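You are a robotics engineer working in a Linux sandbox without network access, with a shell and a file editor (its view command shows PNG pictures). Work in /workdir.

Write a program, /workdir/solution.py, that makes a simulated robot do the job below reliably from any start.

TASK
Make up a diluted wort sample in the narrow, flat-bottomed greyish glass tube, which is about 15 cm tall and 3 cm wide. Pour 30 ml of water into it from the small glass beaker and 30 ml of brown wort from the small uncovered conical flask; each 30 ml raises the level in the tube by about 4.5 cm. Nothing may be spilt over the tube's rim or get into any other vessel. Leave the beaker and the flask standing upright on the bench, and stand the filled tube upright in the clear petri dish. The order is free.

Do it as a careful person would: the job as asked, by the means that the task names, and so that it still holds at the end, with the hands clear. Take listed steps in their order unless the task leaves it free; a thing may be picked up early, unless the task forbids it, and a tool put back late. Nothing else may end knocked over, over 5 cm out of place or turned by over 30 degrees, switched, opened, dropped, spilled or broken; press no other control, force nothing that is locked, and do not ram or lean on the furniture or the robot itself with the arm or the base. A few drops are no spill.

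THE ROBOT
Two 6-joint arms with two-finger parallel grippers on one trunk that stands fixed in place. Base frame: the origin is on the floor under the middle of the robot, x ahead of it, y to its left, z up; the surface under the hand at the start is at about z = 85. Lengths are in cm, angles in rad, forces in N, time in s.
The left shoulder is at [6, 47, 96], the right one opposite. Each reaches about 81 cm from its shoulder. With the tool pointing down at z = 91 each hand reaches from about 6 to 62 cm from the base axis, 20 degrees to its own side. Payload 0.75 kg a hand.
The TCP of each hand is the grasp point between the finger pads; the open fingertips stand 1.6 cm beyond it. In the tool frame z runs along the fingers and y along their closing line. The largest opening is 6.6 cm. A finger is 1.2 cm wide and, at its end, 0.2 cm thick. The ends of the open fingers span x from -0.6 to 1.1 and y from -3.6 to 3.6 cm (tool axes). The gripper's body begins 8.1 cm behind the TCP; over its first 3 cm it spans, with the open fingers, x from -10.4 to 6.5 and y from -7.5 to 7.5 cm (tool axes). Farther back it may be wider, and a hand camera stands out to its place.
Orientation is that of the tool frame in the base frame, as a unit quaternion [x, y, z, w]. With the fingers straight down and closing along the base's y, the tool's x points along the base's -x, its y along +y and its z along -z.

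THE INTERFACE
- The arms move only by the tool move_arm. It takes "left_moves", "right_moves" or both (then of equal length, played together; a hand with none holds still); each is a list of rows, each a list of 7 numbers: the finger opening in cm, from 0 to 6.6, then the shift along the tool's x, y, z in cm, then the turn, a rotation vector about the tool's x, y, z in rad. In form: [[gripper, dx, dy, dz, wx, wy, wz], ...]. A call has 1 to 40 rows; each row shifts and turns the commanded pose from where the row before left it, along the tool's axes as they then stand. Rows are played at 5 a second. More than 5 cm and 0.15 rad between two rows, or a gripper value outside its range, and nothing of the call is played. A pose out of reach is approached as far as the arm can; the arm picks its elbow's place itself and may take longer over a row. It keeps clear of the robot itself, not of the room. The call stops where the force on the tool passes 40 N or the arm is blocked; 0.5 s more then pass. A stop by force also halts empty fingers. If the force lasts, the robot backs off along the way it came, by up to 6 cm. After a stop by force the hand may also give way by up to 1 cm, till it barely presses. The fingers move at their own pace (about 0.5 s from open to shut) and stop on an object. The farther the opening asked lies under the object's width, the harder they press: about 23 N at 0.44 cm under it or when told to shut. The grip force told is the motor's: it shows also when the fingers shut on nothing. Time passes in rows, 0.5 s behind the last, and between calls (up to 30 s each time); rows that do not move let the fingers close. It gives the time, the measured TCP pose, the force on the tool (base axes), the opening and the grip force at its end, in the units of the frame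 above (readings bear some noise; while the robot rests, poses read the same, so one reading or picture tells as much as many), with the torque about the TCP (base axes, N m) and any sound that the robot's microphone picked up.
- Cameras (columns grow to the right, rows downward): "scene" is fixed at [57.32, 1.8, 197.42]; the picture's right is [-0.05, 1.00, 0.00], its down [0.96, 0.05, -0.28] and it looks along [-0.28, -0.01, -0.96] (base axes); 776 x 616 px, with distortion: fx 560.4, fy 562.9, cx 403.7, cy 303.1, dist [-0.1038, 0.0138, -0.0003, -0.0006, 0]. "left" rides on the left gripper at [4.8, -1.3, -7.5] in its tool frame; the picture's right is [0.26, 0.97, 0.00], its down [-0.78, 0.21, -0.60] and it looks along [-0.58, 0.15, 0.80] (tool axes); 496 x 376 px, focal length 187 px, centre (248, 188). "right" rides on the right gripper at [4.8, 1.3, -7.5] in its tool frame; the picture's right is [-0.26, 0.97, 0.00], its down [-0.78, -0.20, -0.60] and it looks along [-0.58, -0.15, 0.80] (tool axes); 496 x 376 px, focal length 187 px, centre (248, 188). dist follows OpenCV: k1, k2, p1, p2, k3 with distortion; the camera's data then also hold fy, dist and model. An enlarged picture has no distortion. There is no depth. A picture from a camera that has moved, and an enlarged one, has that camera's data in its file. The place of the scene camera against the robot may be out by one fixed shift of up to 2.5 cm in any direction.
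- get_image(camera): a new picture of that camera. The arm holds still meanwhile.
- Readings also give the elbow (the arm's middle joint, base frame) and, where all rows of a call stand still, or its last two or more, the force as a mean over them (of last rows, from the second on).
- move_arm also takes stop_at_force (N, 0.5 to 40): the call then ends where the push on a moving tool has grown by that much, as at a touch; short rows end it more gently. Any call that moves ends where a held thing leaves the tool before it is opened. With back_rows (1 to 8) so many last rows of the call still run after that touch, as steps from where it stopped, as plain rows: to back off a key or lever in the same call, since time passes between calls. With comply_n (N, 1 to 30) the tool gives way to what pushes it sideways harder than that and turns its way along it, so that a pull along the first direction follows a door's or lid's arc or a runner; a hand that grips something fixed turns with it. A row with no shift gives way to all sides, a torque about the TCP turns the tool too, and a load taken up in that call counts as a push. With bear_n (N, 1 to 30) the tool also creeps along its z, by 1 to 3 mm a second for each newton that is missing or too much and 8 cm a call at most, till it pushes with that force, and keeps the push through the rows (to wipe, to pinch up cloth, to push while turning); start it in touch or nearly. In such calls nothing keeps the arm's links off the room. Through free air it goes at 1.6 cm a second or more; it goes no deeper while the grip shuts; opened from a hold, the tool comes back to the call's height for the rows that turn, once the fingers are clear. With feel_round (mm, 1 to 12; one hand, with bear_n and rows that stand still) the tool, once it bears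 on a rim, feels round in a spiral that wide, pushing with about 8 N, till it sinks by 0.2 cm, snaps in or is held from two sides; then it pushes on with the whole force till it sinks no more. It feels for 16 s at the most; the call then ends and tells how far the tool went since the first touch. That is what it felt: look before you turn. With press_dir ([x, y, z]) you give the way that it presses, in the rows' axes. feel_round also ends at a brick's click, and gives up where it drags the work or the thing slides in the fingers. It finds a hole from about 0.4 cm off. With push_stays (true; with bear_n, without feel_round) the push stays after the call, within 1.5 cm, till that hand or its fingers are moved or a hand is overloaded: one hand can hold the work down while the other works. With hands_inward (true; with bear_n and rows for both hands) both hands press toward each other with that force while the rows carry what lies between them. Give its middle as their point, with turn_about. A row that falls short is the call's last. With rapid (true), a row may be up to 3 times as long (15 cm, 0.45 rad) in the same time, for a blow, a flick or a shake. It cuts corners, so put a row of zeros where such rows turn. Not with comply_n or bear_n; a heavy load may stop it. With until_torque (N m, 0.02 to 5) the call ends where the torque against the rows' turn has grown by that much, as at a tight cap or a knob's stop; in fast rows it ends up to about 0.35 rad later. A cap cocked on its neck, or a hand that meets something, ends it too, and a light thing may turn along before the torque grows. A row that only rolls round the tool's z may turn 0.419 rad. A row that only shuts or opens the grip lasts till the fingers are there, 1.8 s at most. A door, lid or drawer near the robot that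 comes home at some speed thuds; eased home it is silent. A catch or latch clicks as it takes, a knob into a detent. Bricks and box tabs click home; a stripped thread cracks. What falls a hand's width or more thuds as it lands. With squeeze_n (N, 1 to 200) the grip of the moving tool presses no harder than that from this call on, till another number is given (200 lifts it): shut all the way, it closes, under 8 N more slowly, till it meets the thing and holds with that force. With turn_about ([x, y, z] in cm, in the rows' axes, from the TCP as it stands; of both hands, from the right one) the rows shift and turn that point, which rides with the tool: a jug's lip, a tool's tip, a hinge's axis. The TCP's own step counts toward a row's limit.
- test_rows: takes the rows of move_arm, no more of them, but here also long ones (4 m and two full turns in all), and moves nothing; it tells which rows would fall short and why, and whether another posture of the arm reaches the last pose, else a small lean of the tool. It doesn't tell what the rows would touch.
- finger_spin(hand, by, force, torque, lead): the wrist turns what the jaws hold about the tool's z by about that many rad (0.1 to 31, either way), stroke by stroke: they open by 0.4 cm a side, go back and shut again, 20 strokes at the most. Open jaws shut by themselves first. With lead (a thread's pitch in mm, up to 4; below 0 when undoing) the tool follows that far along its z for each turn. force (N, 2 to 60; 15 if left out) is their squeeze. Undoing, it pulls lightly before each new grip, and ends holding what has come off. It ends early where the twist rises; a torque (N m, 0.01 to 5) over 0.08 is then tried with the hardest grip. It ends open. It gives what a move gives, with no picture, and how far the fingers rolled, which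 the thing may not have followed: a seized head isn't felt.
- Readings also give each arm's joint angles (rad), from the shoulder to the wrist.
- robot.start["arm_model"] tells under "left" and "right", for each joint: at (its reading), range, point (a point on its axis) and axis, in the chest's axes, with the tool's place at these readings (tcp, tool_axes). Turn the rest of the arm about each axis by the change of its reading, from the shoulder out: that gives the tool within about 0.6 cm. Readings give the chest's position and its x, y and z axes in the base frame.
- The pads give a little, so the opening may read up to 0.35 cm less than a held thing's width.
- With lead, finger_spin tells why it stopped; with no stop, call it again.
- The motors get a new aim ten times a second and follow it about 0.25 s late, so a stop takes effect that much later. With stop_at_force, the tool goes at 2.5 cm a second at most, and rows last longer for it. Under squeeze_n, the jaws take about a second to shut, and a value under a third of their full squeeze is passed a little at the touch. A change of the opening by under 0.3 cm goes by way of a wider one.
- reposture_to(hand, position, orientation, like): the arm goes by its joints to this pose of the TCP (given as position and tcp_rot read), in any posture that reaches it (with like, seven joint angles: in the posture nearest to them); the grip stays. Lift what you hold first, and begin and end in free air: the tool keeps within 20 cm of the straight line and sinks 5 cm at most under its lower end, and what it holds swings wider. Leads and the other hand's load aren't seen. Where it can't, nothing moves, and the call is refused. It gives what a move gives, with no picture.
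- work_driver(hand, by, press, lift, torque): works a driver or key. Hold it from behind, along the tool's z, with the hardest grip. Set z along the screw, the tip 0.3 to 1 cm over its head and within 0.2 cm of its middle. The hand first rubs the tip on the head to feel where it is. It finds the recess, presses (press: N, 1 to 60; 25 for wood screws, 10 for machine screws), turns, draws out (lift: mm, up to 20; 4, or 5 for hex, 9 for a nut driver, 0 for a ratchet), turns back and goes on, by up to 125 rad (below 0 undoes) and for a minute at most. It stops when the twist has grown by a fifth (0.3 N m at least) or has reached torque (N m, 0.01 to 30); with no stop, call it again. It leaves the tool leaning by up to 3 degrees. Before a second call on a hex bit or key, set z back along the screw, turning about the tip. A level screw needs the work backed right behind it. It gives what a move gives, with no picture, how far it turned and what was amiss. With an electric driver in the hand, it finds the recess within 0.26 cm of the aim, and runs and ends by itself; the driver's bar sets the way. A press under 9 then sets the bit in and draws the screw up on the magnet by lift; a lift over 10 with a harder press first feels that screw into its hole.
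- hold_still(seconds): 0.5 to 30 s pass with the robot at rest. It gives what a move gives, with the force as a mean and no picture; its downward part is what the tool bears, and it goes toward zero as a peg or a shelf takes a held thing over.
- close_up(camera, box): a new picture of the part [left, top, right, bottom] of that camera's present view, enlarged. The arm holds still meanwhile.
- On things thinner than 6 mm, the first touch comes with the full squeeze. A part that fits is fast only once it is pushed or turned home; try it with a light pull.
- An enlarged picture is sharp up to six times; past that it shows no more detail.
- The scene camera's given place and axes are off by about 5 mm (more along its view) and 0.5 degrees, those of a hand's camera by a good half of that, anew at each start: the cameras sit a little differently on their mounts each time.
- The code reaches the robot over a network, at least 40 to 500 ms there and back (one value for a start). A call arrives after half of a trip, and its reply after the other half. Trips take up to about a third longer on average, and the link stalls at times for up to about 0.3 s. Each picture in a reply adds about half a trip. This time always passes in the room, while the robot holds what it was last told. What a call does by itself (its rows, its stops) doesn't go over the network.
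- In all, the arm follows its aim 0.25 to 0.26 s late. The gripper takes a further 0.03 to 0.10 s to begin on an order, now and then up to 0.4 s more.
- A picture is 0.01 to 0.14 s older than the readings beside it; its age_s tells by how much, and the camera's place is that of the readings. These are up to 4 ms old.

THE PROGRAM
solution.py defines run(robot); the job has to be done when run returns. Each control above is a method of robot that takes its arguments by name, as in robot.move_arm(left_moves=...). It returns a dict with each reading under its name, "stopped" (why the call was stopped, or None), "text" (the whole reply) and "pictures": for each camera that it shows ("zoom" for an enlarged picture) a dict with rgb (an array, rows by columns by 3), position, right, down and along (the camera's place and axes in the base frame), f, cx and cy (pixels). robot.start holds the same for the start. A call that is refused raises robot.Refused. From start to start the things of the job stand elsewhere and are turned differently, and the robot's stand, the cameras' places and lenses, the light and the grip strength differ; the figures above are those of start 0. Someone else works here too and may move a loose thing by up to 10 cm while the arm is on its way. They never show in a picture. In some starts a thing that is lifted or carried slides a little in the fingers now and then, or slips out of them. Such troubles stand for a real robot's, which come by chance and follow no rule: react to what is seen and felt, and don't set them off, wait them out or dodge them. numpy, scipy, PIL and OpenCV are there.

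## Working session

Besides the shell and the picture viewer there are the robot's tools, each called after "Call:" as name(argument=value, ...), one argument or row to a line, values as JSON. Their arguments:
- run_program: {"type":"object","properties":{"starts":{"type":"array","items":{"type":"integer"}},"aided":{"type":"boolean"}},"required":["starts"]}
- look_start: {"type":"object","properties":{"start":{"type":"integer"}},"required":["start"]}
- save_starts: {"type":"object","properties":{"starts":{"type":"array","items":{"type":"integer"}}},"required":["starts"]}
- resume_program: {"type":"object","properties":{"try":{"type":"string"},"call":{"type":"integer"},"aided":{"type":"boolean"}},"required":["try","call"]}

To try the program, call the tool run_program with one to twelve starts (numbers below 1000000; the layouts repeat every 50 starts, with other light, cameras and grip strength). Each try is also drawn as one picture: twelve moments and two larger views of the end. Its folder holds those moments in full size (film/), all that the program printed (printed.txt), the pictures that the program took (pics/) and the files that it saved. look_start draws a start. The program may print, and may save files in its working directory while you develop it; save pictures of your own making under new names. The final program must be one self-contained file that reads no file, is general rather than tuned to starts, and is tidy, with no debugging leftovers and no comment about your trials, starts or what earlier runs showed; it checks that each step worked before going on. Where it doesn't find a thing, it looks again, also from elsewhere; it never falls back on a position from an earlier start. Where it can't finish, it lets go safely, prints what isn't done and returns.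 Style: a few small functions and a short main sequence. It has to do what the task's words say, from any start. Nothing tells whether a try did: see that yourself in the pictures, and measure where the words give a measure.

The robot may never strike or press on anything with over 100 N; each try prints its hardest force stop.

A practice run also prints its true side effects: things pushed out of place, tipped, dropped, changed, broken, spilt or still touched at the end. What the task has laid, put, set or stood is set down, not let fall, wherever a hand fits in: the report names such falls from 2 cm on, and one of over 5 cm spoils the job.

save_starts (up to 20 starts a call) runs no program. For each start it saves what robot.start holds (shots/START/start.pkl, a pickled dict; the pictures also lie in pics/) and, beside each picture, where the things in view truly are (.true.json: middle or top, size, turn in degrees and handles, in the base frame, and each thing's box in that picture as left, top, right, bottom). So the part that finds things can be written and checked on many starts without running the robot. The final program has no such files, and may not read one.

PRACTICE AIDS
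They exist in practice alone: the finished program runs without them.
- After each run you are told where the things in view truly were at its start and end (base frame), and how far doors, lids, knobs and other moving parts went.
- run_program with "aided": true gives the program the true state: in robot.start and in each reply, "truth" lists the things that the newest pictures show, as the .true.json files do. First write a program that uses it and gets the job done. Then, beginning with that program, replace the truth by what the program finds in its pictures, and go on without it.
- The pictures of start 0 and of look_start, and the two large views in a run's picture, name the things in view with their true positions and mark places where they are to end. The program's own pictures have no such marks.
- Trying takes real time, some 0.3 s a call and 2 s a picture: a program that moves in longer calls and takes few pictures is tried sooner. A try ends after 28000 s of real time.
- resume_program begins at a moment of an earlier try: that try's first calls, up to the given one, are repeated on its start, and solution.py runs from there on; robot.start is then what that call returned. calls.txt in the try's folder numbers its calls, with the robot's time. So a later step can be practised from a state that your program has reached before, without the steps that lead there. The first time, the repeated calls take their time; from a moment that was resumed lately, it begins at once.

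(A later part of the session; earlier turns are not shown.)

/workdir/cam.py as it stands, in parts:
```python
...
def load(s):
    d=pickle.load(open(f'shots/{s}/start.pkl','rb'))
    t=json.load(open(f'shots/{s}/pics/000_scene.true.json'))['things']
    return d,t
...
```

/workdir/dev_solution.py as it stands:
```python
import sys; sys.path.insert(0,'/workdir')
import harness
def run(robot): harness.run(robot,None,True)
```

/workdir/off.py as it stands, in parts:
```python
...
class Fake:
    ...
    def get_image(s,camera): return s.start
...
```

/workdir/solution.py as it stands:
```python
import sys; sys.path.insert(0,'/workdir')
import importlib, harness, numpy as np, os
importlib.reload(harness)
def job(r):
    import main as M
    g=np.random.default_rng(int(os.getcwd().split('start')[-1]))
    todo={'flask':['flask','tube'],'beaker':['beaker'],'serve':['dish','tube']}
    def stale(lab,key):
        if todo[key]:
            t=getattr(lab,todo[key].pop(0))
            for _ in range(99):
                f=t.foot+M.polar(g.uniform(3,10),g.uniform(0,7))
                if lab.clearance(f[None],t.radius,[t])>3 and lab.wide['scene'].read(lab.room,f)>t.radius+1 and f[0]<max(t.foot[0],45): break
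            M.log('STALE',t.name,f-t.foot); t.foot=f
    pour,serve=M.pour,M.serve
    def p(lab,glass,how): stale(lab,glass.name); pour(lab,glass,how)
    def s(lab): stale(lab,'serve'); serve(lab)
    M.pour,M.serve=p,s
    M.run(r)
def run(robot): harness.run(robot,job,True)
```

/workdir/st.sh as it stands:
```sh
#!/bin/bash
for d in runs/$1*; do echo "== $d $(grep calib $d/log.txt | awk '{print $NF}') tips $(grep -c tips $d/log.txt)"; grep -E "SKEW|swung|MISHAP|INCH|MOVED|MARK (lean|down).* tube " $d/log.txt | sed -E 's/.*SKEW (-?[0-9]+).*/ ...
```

Call:
run_program(
  starts=[1106,1159,1374,1426],
  aided=true,
)

```text
start 1106: the program ran to its end; ended at 763 s after 435 calls; force stops 0; side effects: none; picture: runs/035_start1106/film.png
truly, at the start (base frame, cm): small beaker middle [35.1, -6.0, 89.8], turned -151.0 degrees; comparison tube middle [51.0, 2.7, 92.5], turned -19.0 degrees; culture bench top [55.0, -40.0, 85.0], turned -180.0 degrees; small wort flask middle [44.1, 13.5, 92.1], turned -92.0 degrees; petri dish middle [65.6, -15.3, 85.7], turned 163.0 degrees; paper cover middle [35.5, 59.6, 101.3], turned -177.0 degrees; paper cover middle [47.2, 43.0, 101.0], turned -177.0 degrees; paper cover middle [47.1, 54.5, 100.9], turned -155.0 degrees; large wort flask middle [35.5, 59.6, 93.8], turned -177.0 degrees; paper cover middle [47.4, 67.5, 100.9], turned -157.0 degrees; large wort flask middle [47.2, 43.0, 93.8], turned -177.0 degrees; large water flask middle [47.1, 54.5, 93.8], turned -155.0 degrees; paper cover middle [39.3, 32.3, 89.3], turned 180.0 degrees; large water flask middle [47.4, 67.5, 93.8], turned -157.0 degrees; bath lid middle [64.8, 47.1, 104.4], turned -160.0 degrees; bath ring middle [64.8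, 47.1, 103.2], turned -180.0 degrees
truly, at the end (base frame, cm): small beaker middle [34.6, -5.8, 89.8], turned -155.0 degrees; comparison tube middle [65.6, -14.9, 92.9], turned -84.0 degrees; culture bench top [55.0, -40.0, 85.0], turned -180.0 degrees; small wort flask middle [44.1, 14.0, 92.1], turned -97.0 degrees; petri dish middle [65.6, -15.3, 85.7], turned 163.0 degrees; paper cover middle [39.3, 32.3, 89.3], turned 180.0 degrees; paper cover middle [47.2, 43.0, 101.0], turned -177.0 degrees; paper cover middle [35.5, 59.6, 101.3], turned -177.0 degrees
truly, parts that move: bath power button slides from 0 (shut) to 2 (open) mm: -0 at the start, -0 to -0 on the way, -0 at the end; bath temperature dial turns from 0 (shut) to 300 (open) degrees: 0 at the start, 0 to 0 on the way, 0 at the end; second bench drawer slides from 0 (shut) to 360 (open) mm: 30 at the start, 30 to 30 on the way, 30 at the end
Mishap: the flask is not seen where it was
Mishap: the tube is not seen where it was
Mishap: the beaker is not seen where it was
Mishap: the dish is not seen where it was
Mishap: the tube is not seen where it was
Done: the tube stands in the dish, filled to 9.7 cm.

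start 1159: the program ran to its end; ended at 683 s after 423 calls; force stops 0; side effects: none; picture: runs/035_start1159/film.png
truly, at the start (base frame, cm): small beaker middle [36.6, -8.6, 89.8], turned -150.0 degrees; comparison tube middle [51.5, 7.0, 92.5], turned 124.0 degrees; culture bench top [55.0, -35.0, 85.0], turned -180.0 degrees; small wort flask middle [46.9, 20.7, 92.1], turned -84.0 degrees; petri dish middle [54.4, -15.8, 85.7], turned -63.0 degrees; paper cover middle [47.2, 48.0, 101.0], turned -177.0 degrees; paper cover middle [35.5, 64.6, 101.3], turned -177.0 degrees; paper cover middle [47.1, 59.5, 100.9], turned -155.0 degrees; paper cover middle [39.3, 37.3, 89.3], turned 180.0 degrees; large wort flask middle [47.2, 48.0, 93.8], turned -177.0 degrees; thin glass rod middle [56.9, -60.8, 109.2], turned 180.0 degrees; large wort flask middle [35.5, 64.6, 93.8], turned -177.0 degrees; large water flask middle [47.1, 59.5, 93.8], turned -155.0 degrees; indicator flask middle [56.4, -61.0, 104.5], turned 180.0 degrees; paper cover middle [47.4, 72.5, 100.9], turned -157.0 degrees; hot plate dial middle [44.4, -68.5, 93.1], turned to 0.0 degrees (shut 0.0, open 270.0)
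truly, at the end (base frame, cm): small beaker middle [36.2, -10.2, 89.8], turned -152.0 degrees; comparison tube middle [54.2, -16.3, 92.9], turned 160.0 degrees; culture bench top [55.0, -35.0, 85.0], turned -180.0 degrees; small wort flask middle [46.7, 20.6, 92.1], turned -83.0 degrees; petri dish middle [54.4, -15.8, 85.7], turned -63.0 degrees; paper cover middle [39.3, 37.3, 89.3], turned 180.0 degrees; paper cover middle [47.2, 48.0, 101.0], turned -177.0 degrees
truly, parts that move: hot plate dial turns from 0 (shut) to 270 (open) degrees: 0 at the start, 0 to 0 on the way, 0 at the end; bath power button slides from 0 (shut) to 2 (open) mm: -0 at the start, -0 to -0 on the way, -0 at the end; bath temperature dial turns from 0 (shut) to 300 (open) degrees: 0 at the start, 0 to 0 on the way, 0 at the end; second bench drawer slides from 0 (shut) to 360 (open) mm: 30 at the start, 30 to 30 on the way, 30 at the end
Mishap: the flask is not seen where it was
Mishap: the tube is not seen where it was
Mishap: the beaker is not seen where it was
Mishap: the dish is not seen where it was
Mishap: the tube is not seen where it was
Done: the tube stands in the dish, filled to 9.4 cm.

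start 1374: the program ran to its end; ended at 614 s after 394 calls; force stops 0; side effects: none; picture: runs/035_start1374/film.png
truly, at the start (base frame, cm): small beaker middle [39.7, -16.3, 89.8], turned -37.0 degrees; comparison tube middle [51.5, 11.4, 92.5], turned 109.0 degrees; culture bench top [55.0, -35.0, 85.0], turned -180.0 degrees; small wort flask middle [42.2, 14.4, 92.1], turned 91.0 degrees; petri dish middle [55.1, -14.6, 85.7], turned -7.0 degrees; paper cover middle [47.2, 48.0, 101.0], turned -177.0 degrees; paper cover middle [35.5, 64.6, 101.3], turned -177.0 degrees; paper cover middle [47.1, 59.5, 100.9], turned -155.0 degrees; paper cover middle [39.3, 37.3, 89.3], turned 180.0 degrees; large wort flask middle [47.2, 48.0, 93.8], turned -177.0 degrees; large wort flask middle [35.5, 64.6, 93.8], turned -177.0 degrees; large water flask middle [47.1, 59.5, 93.8], turned -155.0 degrees; paper cover middle [47.4, 72.5, 100.9], turned -157.0 degrees; bath lid middle [64.8, 52.1, 104.4], turned -160.0 degrees; bath ring middle [64.8, 52.1, 103.2], turned -180.0 degrees; bath lid middle [64.8, 34.5, 104.4], turned -126.0 degrees
truly, at the end (base frame, cm): small beaker middle [40.0, -16.0, 89.8], turned -28.0 degrees; comparison tube middle [54.8, -14.0, 92.9], turned 60.0 degrees; culture bench top [55.0, -35.0, 85.0], turned -180.0 degrees; small wort flask middle [42.0, 13.1, 92.1], turned 73.0 degrees; petri dish middle [55.1, -14.6, 85.7], turned -7.0 degrees; paper cover middle [39.3, 37.3, 89.3], turned 180.0 degrees; paper cover middle [47.2, 48.0, 101.0], turned -177.0 degrees
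truly, parts that move: bath power button slides from 0 (shut) to 2 (open) mm: -0 at the start, -0 to -0 on the way, -0 at the end; bath temperature dial turns from 0 (shut) to 300 (open) degrees: 0 at the start, 0 to 0 on the way, 0 at the end; second bench drawer slides from 0 (shut) to 360 (open) mm: 30 at the start, 30 to 30 on the way, 30 at the end
Mishap: the flask is not seen where it was
Mishap: stopped in row 12 (left hand): the held thing left the tool; the commanded pose is now the measured one
Mishap: the beaker is not seen where it was
Mishap: the dish is not seen where it was
Mishap: the tube is not seen where it was
Done: the tube stands in the dish, filled to 9.5 cm.

start 1426: the program ran to its end; ended at 654 s after 412 calls; force stops 0; side effects: none; picture: runs/035_start1426/film.png
truly, at the start (base frame, cm): small beaker middle [31.1, -6.9, 89.8], turned -174.0 degrees; comparison tube middle [43.2, 7.2, 92.5], turned -146.0 degrees; culture bench top [55.0, -35.0, 85.0], turned -180.0 degrees; small wort flask middle [43.9, 23.0, 92.1], turned -161.0 degrees; petri dish middle [55.8, -21.2, 85.7], turned -88.0 degrees; paper cover middle [47.2, 48.0, 101.0], turned -177.0 degrees; paper cover middle [35.5, 64.6, 101.3], turned -177.0 degrees; paper cover middle [47.1, 59.5, 100.9], turned -155.0 degrees; paper cover middle [39.3, 37.3, 89.3], turned 180.0 degrees; large wort flask middle [47.2, 48.0, 93.8], turned -177.0 degrees; large wort flask middle [35.5, 64.6, 93.8], turned -177.0 degrees; large water flask middle [47.1, 59.5, 93.8], turned -155.0 degrees; paper cover middle [47.4, 72.5, 100.9], turned -157.0 degrees; bath lid middle [64.8, 52.1, 104.4], turned -160.0 degrees; bath ring middle [64.8, 52.1, 103.2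], turned -180.0 degrees; bath lid middle [64.8, 34.5, 104.4], turned -126.0 degrees
truly, at the end (base frame, cm): small beaker middle [30.9, -7.9, 89.8], turned -179.0 degrees; comparison tube middle [56.3, -21.5, 92.9], turned 130.0 degrees; culture bench top [55.0, -35.0, 85.0], turned -180.0 degrees; small wort flask middle [43.6, 22.8, 92.1], turned -161.0 degrees; petri dish middle [55.8, -21.2, 85.7], turned -88.0 degrees; paper cover middle [39.3, 37.3, 89.3], turned 180.0 degrees; paper cover middle [47.2, 48.0, 101.0], turned -177.0 degrees
truly, parts that move: bath power button slides from 0 (shut) to 2 (open) mm: -0 at the start, -0 to -0 on the way, -0 at the end; bath temperature dial turns from 0 (shut) to 300 (open) degrees: 0 at the start, 0 to 0 on the way, 0 at the end; third bench drawer slides from 0 (shut) to 360 (open) mm: 0 at the start, 0 to 0 on the way, 0 at the end; second bench drawer slides from 0 (shut) to 360 (open) mm: 30 at the start, 30 to 30 on the way, 30 at the end
Mishap: the flask is not seen where it was
Mishap: the tube is not seen where it was
Mishap: the beaker is not seen where it was
Mishap: the dish is not seen where it was
Mishap: the tube is not seen where it was
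Done: the tube stands in the dish, filled to 9.7 cm.
```

```bash
cd /workdir; bash st.sh 035 | cut -c1-400; cat > k11.py <<'E'
import sys,rec,glob,numpy as np, collections
rows=[]
for d in sorted(glob.glob('runs/02[2358]*')+glob.glob('runs/03*')):
    try: E=rec.load(d)
    except Exception: continue
    for i,m in enumerate(E):
        if m['call']=='mark' and m['mark']=='gripped':
            g=m['glass']; a=m['arm']; T=m['tool']
            last=[e for e in E[:i] if e['call']=='move_arm'][-1]; nxt=next((e for e in E[i:] if e['call']=='move_arm'),None)
            if nxt is None: continue
            c=np.array(m['truth'][g]['centre'],float); off=(c-T[:3,3]); off[2]=0; off=off@T[:3,:3]
            rows.append((g,nxt['read'][a+'_grip_width']<0.12,d[5:],a,last['read'][a+'_grip_width'],last['read'][a+'_gripper_force'],round(float(off[2]),2),round(float(off[1]),2),round(float(T[2,3]-85),1),round(float(-T[2,2]),2),last['read'][a+'_contact_force'],len(nxt['kw'][a+'_moves']),nxt['read'][a+'_grip_width']))
print(collections.Counter((r[0],r[1]) for r in rows))
for r in sorted(rows,key=lambda r:r[5]):
    if r[0]=='flask': print('SLIP' if r[1] else '    ',*r[2:])
E
python3 k11.py
```

```text
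== runs/035_start1106  tips 0
fit 2.12 (0) true 0; down -1.1 true 0 | #51 t=100 MISHAP the flask is not seen where it was #82 t=162 MISHAP the tube is not seen where it was #236 t=400 MISHAP the beaker is not seen where it was #345 t=621 MISHAP the dish is not seen where it was fit -0.73 (0) true 1; down -1.7 true 1 | #384 t=678 MISHAP the tube is not seen where it was fit 0.7 (0) true 2; down -1.7 true 1 | 
== runs/035_start1159  tips 0
fit -1.54 (0) true 2; down -1.7 true 2 | #61 t=123 MISHAP the flask is not seen where it was #86 t=176 MISHAP the tube is not seen where it was #230 t=369 MISHAP the beaker is not seen where it was #342 t=569 MISHAP the dish is not seen where it was fit 1.16 (0) true 1; down -1.1 true 1 | #379 t=619 MISHAP the tube is not seen where it was fit 0.32 (0) true 3; down -1.1 true 1 | 
== runs/035_start1374  tips 0
fit 0.08 (0) true 1; down -1.1 true 1 | #50 t=100 MISHAP the flask is not seen where it was #72 t=141 MISHAP stopped in row 12 (left hand): the held thing left the tool; the commande #201 t=305 MISHAP the beaker is not seen where it was #309 t=492 MISHAP the dish is not seen where it was fit -0.76 (0) true 2; down -1.1 true 2 | #345 t=542 MISHAP the tube is not seen where it was fit -1.9 (0) true 
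== runs/035_start1426  tips 0
fit 3.16 (0) true 0; down -1.1 true 0 | #47 t=92 MISHAP the flask is not seen where it was #73 t=142 MISHAP the tube is not seen where it was #221 t=338 MISHAP the beaker is not seen where it was #331 t=538 MISHAP the dish is not seen where it was fit -2.25 (0) true 1; down -1.1 true 1 | #365 t=584 MISHAP the tube is not seen where it was fit 1.06 (0) true 1; down -1.1 true 0 | 
Counter({('tube', False): 129, ('beaker', False): 75, ('flask', False): 54, ('flask', True): 9, ('beaker', True): 1})
     025_start37 left 3.44 20.7 0.43 -0.16 12.0 0.29 [1.1, -2.6, 4.6] 12 3.44
     034_start1478 left 3.33 20.7 -0.16 0.2 11.8 0.2 [-1.9, 0.3, 3.7] 12 3.33
     034_start1314 left 3.29 20.8 -0.15 -0.23 11.9 0.25 [3.4, -5.8, 0.2] 13 3.29
     025_start320 left 3.3 20.9 0.13 0.08 11.9 0.31 [4.5, -3.0, 1.0] 12 3.3
     023_start37 left 3.36 21.2 0.07 -0.36 12.0 0.23 [0.9, 0.5, 4.4] 7 3.36
     022_start10 left 3.3 22.7 -0.49 0.32 11.9 0.24 [3.6, -1.8, 0.7] 14 3.3
     034_start1210 left 3.29 22.8 -0.27 0.75 11.9 0.32 [-7.4, 4.4, 1.1] 13 3.29
     031_start803 left 3.33 23.2 -0.31 0.75 12.0 0.29 [0.4, 1.1, 5.8] 14 3.33
     035_start1159 left 3.27 23.6 -0.49 0.53 12.0 0.17 [0.5, -1.1, 5.6] 14 3.24
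     035_start1159 left 3.33 23.7 0.55 0.4 11.8 0.18 [-2.3, 4.0, 2.5] 9 3.33
     028_start738 left 3.32 23.8 -0.13 0.24 12.0 0.25 [0.6, 4.1, 4.0] 13 3.32
     034_start1159 left 3.3 23.9 -0.42 0.57 12.0 0.2 [-3.8, 0.9, 4.1] 13 3.27
     022_start56 right 3.4 26.8 0.53 0.19 11.8 0.22 [-3.1, -3.8, 3.6] 10 3.4
     025_start372 left 3.28 27.0 0.1 -0.21 11.9 0.27 [-1.9, 2.2, 3.5] 14 3.28
     031_start819 left 3.4 27.0 -0.09 -0.67 12.0 0.3 [2.3, -3.1, 3.8] 14 3.4
SLIP 028_start372 left 3.28 27.6 -0.02 -0.22 12.5 0.21 [-4.1, 6.9, 0.0] 11 0.0
SLIP 028_start372 left 3.31 27.7 0.15 -0.22 12.0 0.3 [3.6, -3.7, -0.8] 10 0.0
     028_start372 left 3.28 27.8 0.1 -0.27 11.7 0.28 [2.4, -2.5, -0.3] 13 3.28
     023_start21 left 3.31 28.1 0.21 -0.73 11.9 0.22 [-1.9, 3.1, 2.0] 13 3.2
SLIP 023_start21 left 3.28 28.4 0.16 -0.79 12.0 0.22 [0.7, -0.4, 5.2] 14 0.0
SLIP 028_start372 left 3.28 28.8 0.02 -0.19 12.0 0.31 [-0.4, 4.2, 3.1] 13 0.0
     033_start866 left 3.37 29.2 -0.61 0.22 12.0 0.24 [1.8, 3.7, 5.6] 12 3.33
     022_start5 left 3.3 29.6 -0.85 0.86 11.9 0.22 [4.4, -2.0, 0.2] 14 3.3
     023_start5 left 3.3 29.8 -0.99 0.72 12.0 0.3 [4.0, -3.2, -0.9] 12 3.3
     025_start162 left 3.33 30.0 0.15 -0.15 12.0 0.2 [-4.2, 5.3, 3.9] 13 3.33
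     033_start851 right 3.4 30.6 0.62 -0.35 11.6 0.19 [-3.0, -4.7, 5.3] 8 3.4
     028_start633 left 3.29 31.1 -0.16 -0.09 12.0 0.22 [0.1, 0.2, 4.9] 14 3.29
     035_start1106 right 3.24 31.6 0.16 0.16 12.4 0.29 [7.7, 11.4, -1.6] 8 3.24
SLIP 034_start1054 left 3.24 31.9 0.55 0.12 12.2 0.27 [0.4, 0.2, 1.2] 14 0.0
     034_start1054 left 3.27 31.9 0.72 -0.06 12.0 0.27 [1.1, -1.4, 0.4] 10 3.27
     034_start1106 right 3.47 32.2 0.26 0.33 11.8 0.25 [1.3, -0.6, 1.5] 9 3.43
SLIP 034_start1054 left 3.27 32.3 0.76 0.09 11.8 0.28 [-5.0, 4.6, 1.5] 11 0.0
     025_start215 left 3.31 32.4 0.44 -0.7 12.0 0.22 [0.2, 2.8, 5.4] 13 3.31
     028_start789 left 3.27 32.4 0.1 -0.43 11.9 0.23 [-4.8, 2.4, 0.5] 8 3.27
     023_start2 left 3.32 32.5 -0.38 0.54 12.0 0.19 [5.2, -3.8, 4.1] 10 3.32
     028_start111 left 3.43 32.5 0.37 0.39 12.0 0.27 [3.0, 0.1, 2.3] 10 3.42
     034_start1262 left 3.44 32.5 0.16 -0.09 12.0 0.22 [1.9, -2.7, 4.6] 11 3.44
     034_start1426 left 3.35 32.6 0.05 -0.32 12.0 0.21 [-1.9, 2.1, 2.6] 14 3.32
     028_start529 right 3.47 32.7 -0.16 -1.03 12.0 0.27 [0.9, 0.8, 0.8] 6 3.47
SLIP 033_start808 left 3.3 32.7 0.04 -0.33 12.0 0.25 [-2.0, 1.1, 2.8] 13 0.0
     025_start268 left 3.24 32.8 -0.33 0.39 12.1 0.27 [-0.2, 0.1, 1.1] 10 3.24
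SLIP 033_start686 left 3.21 32.8 -0.29 0.15 12.0 0.17 [0.0, 0.7, 6.8] 14 0.0
     033_start686 left 3.21 32.8 -0.44 0.2 12.0 0.3 [2.5, -1.9, 4.6] 13 3.21
     022_start59 left 3.29 32.9 -0.57 0.08 11.9 0.19 [-4.3, 7.3, 2.5] 10 3.29
     031_start477 left 3.24 32.9 0.35 0.41 11.9 0.19 [-2.1, 1.8, 2.0] 14 3.24
     033_start857 left 3.32 32.9 0.4 -0.35 11.9 0.21 [1.4, -3.8, 1.1] 11 3.32
     025_start111 left 3.51 33.0 0.41 0.42 11.9 0.24 [0.2, -4.0, 0.2] 14 3.5
     025_start425 left 3.25 33.0 -0.35 0.43 12.0 0.24 [0.6, -3.6, 0.5] 13 3.25
     031_start813 left 3.28 33.0 0.4 -0.32 11.9 0.23 [-1.6, 0.6, 3.3] 12 3.28
     033_start808 left 3.3 33.0 -0.09 -0.3 11.9 0.28 [1.9, -0.9, 4.8] 11 3.27
     034_start1000 left 3.21 33.0 0.18 -0.06 11.8 0.29 [2.9, -3.7, -0.4] 13 3.21
     035_start1426 left 3.35 33.0 0.46 -0.28 12.1 0.2 [2.3, 0.1, 2.1] 11 3.35
     035_start1426 left 3.38 33.1 0.06 -0.33 11.9 0.17 [-2.8, 5.8, 0.3] 12 3.35
     023_start34 left 3.39 33.2 -0.08 -0.17 11.9 0.22 [-7.2, 4.6, 3.7] 12 3.35
     031_start808 left 3.37 33.2 0.03 -0.3 11.9 0.32 [1.1, -0.6, 4.1] 14 3.37
     033_start111 left 3.45 33.2 0.44 0.29 11.9 0.25 [0.0, -0.7, 0.7] 14 3.45
     035_start1374 left 3.31 33.2 -0.24 0.34 11.9 0.26 [-2.0, 3.9, 4.1] 14 3.31
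     023_start23 left 3.37 33.3 0.59 0.04 12.0 0.2 [3.9, -2.1, 0.6] 12 3.37
     028_start581 left 3.27 33.3 -0.58 -0.02 12.0 0.22 [0.9, 1.7, 9.0] 14 3.27
     031_start686 left 3.2 33.3 -0.3 0.31 12.0 0.23 [1.0, -6.7, 2.1] 14 3.2
SLIP 035_start1374 left 3.3 33.3 -0.39 0.26 12.0 0.28 [-0.1, 0.2, 2.2] 13 0.0
     035_start1106 right 3.39 33.6 0.18 0.33 11.9 0.29 [-4.7, -5.2, 5.0] 10 3.39
     034_start1374 left 3.29 33.7 -0.36 0.26 11.9 0.26 [1.7, -0.8, 5.5] 14 3.29
```

```bash
cd /workdir; for r in 026 027; do echo "=== $r"; cat runs/${r}_start372/solution.py; cat runs/${r}_start372/printed.txt | head -40; done; grep -e MISHAP -e gripped runs/028_start372/log.txt | cut -c1-140
```

```text
=== 026
import sys; sys.path.insert(0,'/workdir')
import rec, numpy as np
def run(robot):
    C={e['n']:e for e in rec.load('/workdir/runs/025_start372') if 'kw' in e}
    b=np.array(C[235]['kw']['box']); c=(b[:2]+b[2:])/2; h=(b[2:]-b[:2])/2
    c=c+h*(0.0,-0.1); box=np.r_[c-.5*h,c+.5*h].tolist()
    robot.get_image(camera='left'); robot.close_up(camera='left',box=box)
    for n in (249,250):
        getattr(robot,C[n]['call'])(**C[n]['kw']); robot.close_up(camera='left',box=box)
    for i in range(3): robot.close_up(camera='left',box=box)
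=== 027
import sys; sys.path.insert(0,'/workdir')
import rec, numpy as np
def run(robot):
    C={e['n']:e for e in rec.load('/workdir/runs/025_start372') if 'kw' in e}
    b=np.array(C[235]['kw']['box']); c=(b[:2]+b[2:])/2; h=(b[2:]-b[:2])/2
    c=c+h*(0.1,-0.1); box=np.r_[c-.5*h,c+.5*h].tolist()
    def shot(tag,r):
        p=robot.close_up(camera='left',box=box); t=[t for t in p['truth'] if 'beaker' in t['name']][0]
        print(tag,r['right_grip_width'],r['right_gripper_force'],t['centre'],t['yaw'],t['tilt'])
    robot.get_image(camera='left')
    for n in (24,20,17,14,11,200):
        r=robot.move_arm(right_moves=[[0]*7]*6,squeeze_n=n); shot(n,r)
24 0.36 27.6 [46.2, -7.3, 103.5] -33.0 56
20 0.4 17.4 [46.2, -7.3, 103.6] -33.0 56
17 0.4 17.3 [46.2, -7.3, 103.7] -33.0 56
14 0.4 14.2 [46.2, -7.3, 103.8] -33.0 56
11 0.4 11.7 [46.2, -7.3, 103.8] -33.0 56
200 0.36 28.3 [46.2, -7.3, 103.8] -33.0 56
#18 t=38 MARK gripped beaker w=0.36 tilt 0.3 true 1 true-believed [ 0.15 -0.56  0.05] lag [-0.07  0.2   0.09]
#47 t=102 MARK gripped tube w=2.88 tilt 0.5 true 0 true-believed [0.4  0.07 0.18] lag [ 0.1  -0.09 -0.18]
#77 t=159 MARK gripped flask w=3.28 tilt 0.2 true 2 true-believed [ 0.05 -0.2   0.23] lag [ 0.05  0.17 -0.13]
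#78 t=162 MISHAP stopped in row 12 (left hand): the held thing left the tool; the commanded pose is now the measured one
#94 t=195 MARK gripped flask w=3.31 tilt 0.1 true 1 true-believed [ 0.18 -0.2   0.23] lag [-0.06  0.07 -0.13]
#95 t=198 MISHAP stopped in row 10 (left hand): the held thing left the tool; the commanded pose is now the measured one
#114 t=237 MARK gripped flask w=3.28 tilt 0.7 true 1 true-believed [-0.04 -0.16 -0.27] lag [0.13 0.03 0.37]
#115 t=240 MISHAP stopped in row 11 (left hand): the held thing left the tool; the commanded pose is now the measured one
#132 t=276 MARK gripped flask w=3.28 tilt 0.6 true 1 true-believed [ 0.13 -0.32  0.47] lag [ 0.01  0.15 -0.37]
#234 t=434 MARK gripped beaker w=0.43 tilt 0.2 true 0 true-believed [ 0.1  -0.22  0.16] lag [-0.03  0.09 -0.11]
#310 t=597 MARK gripped tube w=2.92 tilt 0.3 true 2 true-believed [0.29 0.04 0.24] lag [ 0.01 -0.08 -0.24]
```

```bash
cd /workdir; sed -n 143,149p runs/034_start1054/calls.txt | cut -c1-200; cat > solution.py <<'E'
import sys; sys.path.insert(0,'/workdir')
import rec, numpy as np
def run(robot):
    C={e['n']:e for e in rec.load('/workdir/runs/034_start1054') if 'kw' in e}
    def shot(tag,r):
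        p=robot.get_image(camera='left'); t=[t for t in p['truth'] if t['name']=='small wort flask'][0]
        print(tag,r['clock'],r['left_position'],r['left_grip_width'],r['left_gripper_force'],t['centre'],t['yaw'],t['tilt'],r['stopped'])
    shot('start',dict(robot.start,stopped=None))
    for i,row in enumerate(C[147]['kw']['left_moves']):
        r=robot.move_arm(left_moves=[row]); shot(i,r)
        if r['left_grip_width']<1: break
E
```

```text
143 358.4 s close_up
144 361.1 s move_arm
145 362.5 s move_arm
146 363.9 s move_arm
147 367.6 s move_arm
148 369.0 s move_arm
149 370.4 s move_arm
```

Call:
resume_program(
  try="034_start1054",
  call=146,
  aided=true,
)

```text
start 1054: the program ran to its end; ended at 377 s after 17 calls; force stops 0; side effects: flask was dropped, not set down; small wort flask was let fall 10 cm into its place; picture: runs/036_start1054/film.png
truly, at the start (base frame, cm): small beaker middle [46.3, -6.4, 89.8], turned 60.0 degrees; comparison tube middle [39.2, 6.6, 92.5], turned 19.0 degrees; culture bench top [55.0, -35.0, 85.0], turned 180.0 degrees; small wort flask middle [41.5, 18.7, 92.1], turned 167.0 degrees; petri dish middle [58.9, -11.4, 85.7], turned 19.0 degrees; paper cover middle [47.2, 48.0, 101.0], turned -177.0 degrees; paper cover middle [35.5, 64.6, 101.3], turned -177.0 degrees; paper cover middle [47.1, 59.5, 100.9], turned -156.0 degrees; paper cover middle [39.3, 37.3, 89.3], turned 180.0 degrees; large wort flask middle [47.2, 48.0, 93.8], turned -177.0 degrees; large wort flask middle [35.5, 64.6, 93.8], turned -177.0 degrees; large water flask middle [47.1, 59.5, 93.8], turned -156.0 degrees; paper cover middle [47.4, 72.5, 100.9], turned -157.0 degrees; bath lid middle [64.8, 52.1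, 104.4], turned -160.0 degrees; bath ring middle [64.8, 52.1, 103.2], turned 180.0 degrees; bath lid middle [64.8, 34.5, 104.4], turned -126.0 degrees
truly, at the end (base frame, cm): small beaker middle [41.4, -30.3, 89.8], turned 99.0 degrees; comparison tube middle [38.9, -10.1, 92.5], turned 22.0 degrees; culture bench top [55.0, -35.0, 85.0], turned 180.0 degrees; small wort flask middle [43.5, 18.0, 92.1], turned -167.0 degrees; petri dish middle [58.9, -11.4, 85.7], turned 19.0 degrees; bath temperature dial middle [54.7, 17.4, 94.9], turned to 0.0 degrees (shut 0.0, open 300.0); bath power button middle [55.4, 11.7, 95.2], slid to -0.0 (shut 0.0, open 0.2); bath lid middle [64.8, 16.9, 104.4], turned -132.0 degrees; bath ring middle [64.8, 16.9, 103.2], turned 180.0 degrees; paper cover middle [39.3, 37.3, 89.3], turned 180.0 degrees; bath lid middle [64.8, 34.5, 104.4], turned -126.0 degrees; bath ring middle [64.8, 34.5, 103.2], turned 180.0 degrees; paper cover middle [47.2, 48.0, 101.0], turned -177.0 degrees; large wort flask middle [47.2, 48.0, 93.8], turned -177.0 degrees; water bath middle [71.8, 34.5, 97.2], turned 180.0 degrees; second bench drawer middle [40.8, 28.5, 71.6], slid to 3.0 (shut 0.0, open 36.0)
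truly, parts that move: bath temperature dial turns from 0 (shut) to 300 (open) degrees: 0 at the start, 0 to 0 on the way, 0 at the end; bath power button slides from 0 (shut) to 2 (open) mm: -0 at the start, -0 to -0 on the way, -0 at the end; hot plate dial turns from 0 (shut) to 270 (open) degrees: 0 at the start, 0 to 0 on the way, 0 at the end; second bench drawer slides from 0 (shut) to 360 (open) mm: 30 at the start, 30 to 30 on the way, 30 at the end
start 363.9 [40.67, 19.35, 96.55] 3.24 32.1 [42.0, 20.3, 92.1] 178.0 0 None
0 365.4 [40.61, 19.49, 96.61] 3.24 31.9 [41.9, 20.5, 92.1] 178.0 0 None
1 366.9 [40.6, 19.4, 97.24] 3.24 31.7 [41.9, 20.3, 92.8] 178.0 0 None
2 368.3 [40.58, 19.37, 98.32] 3.24 32.1 [41.9, 20.3, 93.8] 178.0 0 None
3 369.7 [40.55, 19.35, 99.61] 3.24 31.5 [41.8, 20.4, 95.1] 178.0 1 None
4 371.5 [40.51, 19.21, 101.29] 3.24 31.5 [41.8, 20.3, 96.7] 178.0 0 None
5 372.9 [40.57, 19.15, 103.19] 3.24 31.5 [41.9, 20.3, 98.5] 178.0 1 None
6 374.3 [40.48, 19.24, 105.06] 3.24 32.3 [41.7, 20.4, 100.3] 178.0 0 None
7 376.1 [40.27, 19.24, 107.4] 0.0 24.0 [43.5, 18.0, 92.1] -167.0 0 None
```

```bash
cd /workdir; cp dev_solution.py solution.py
```

```text
(no output)
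```

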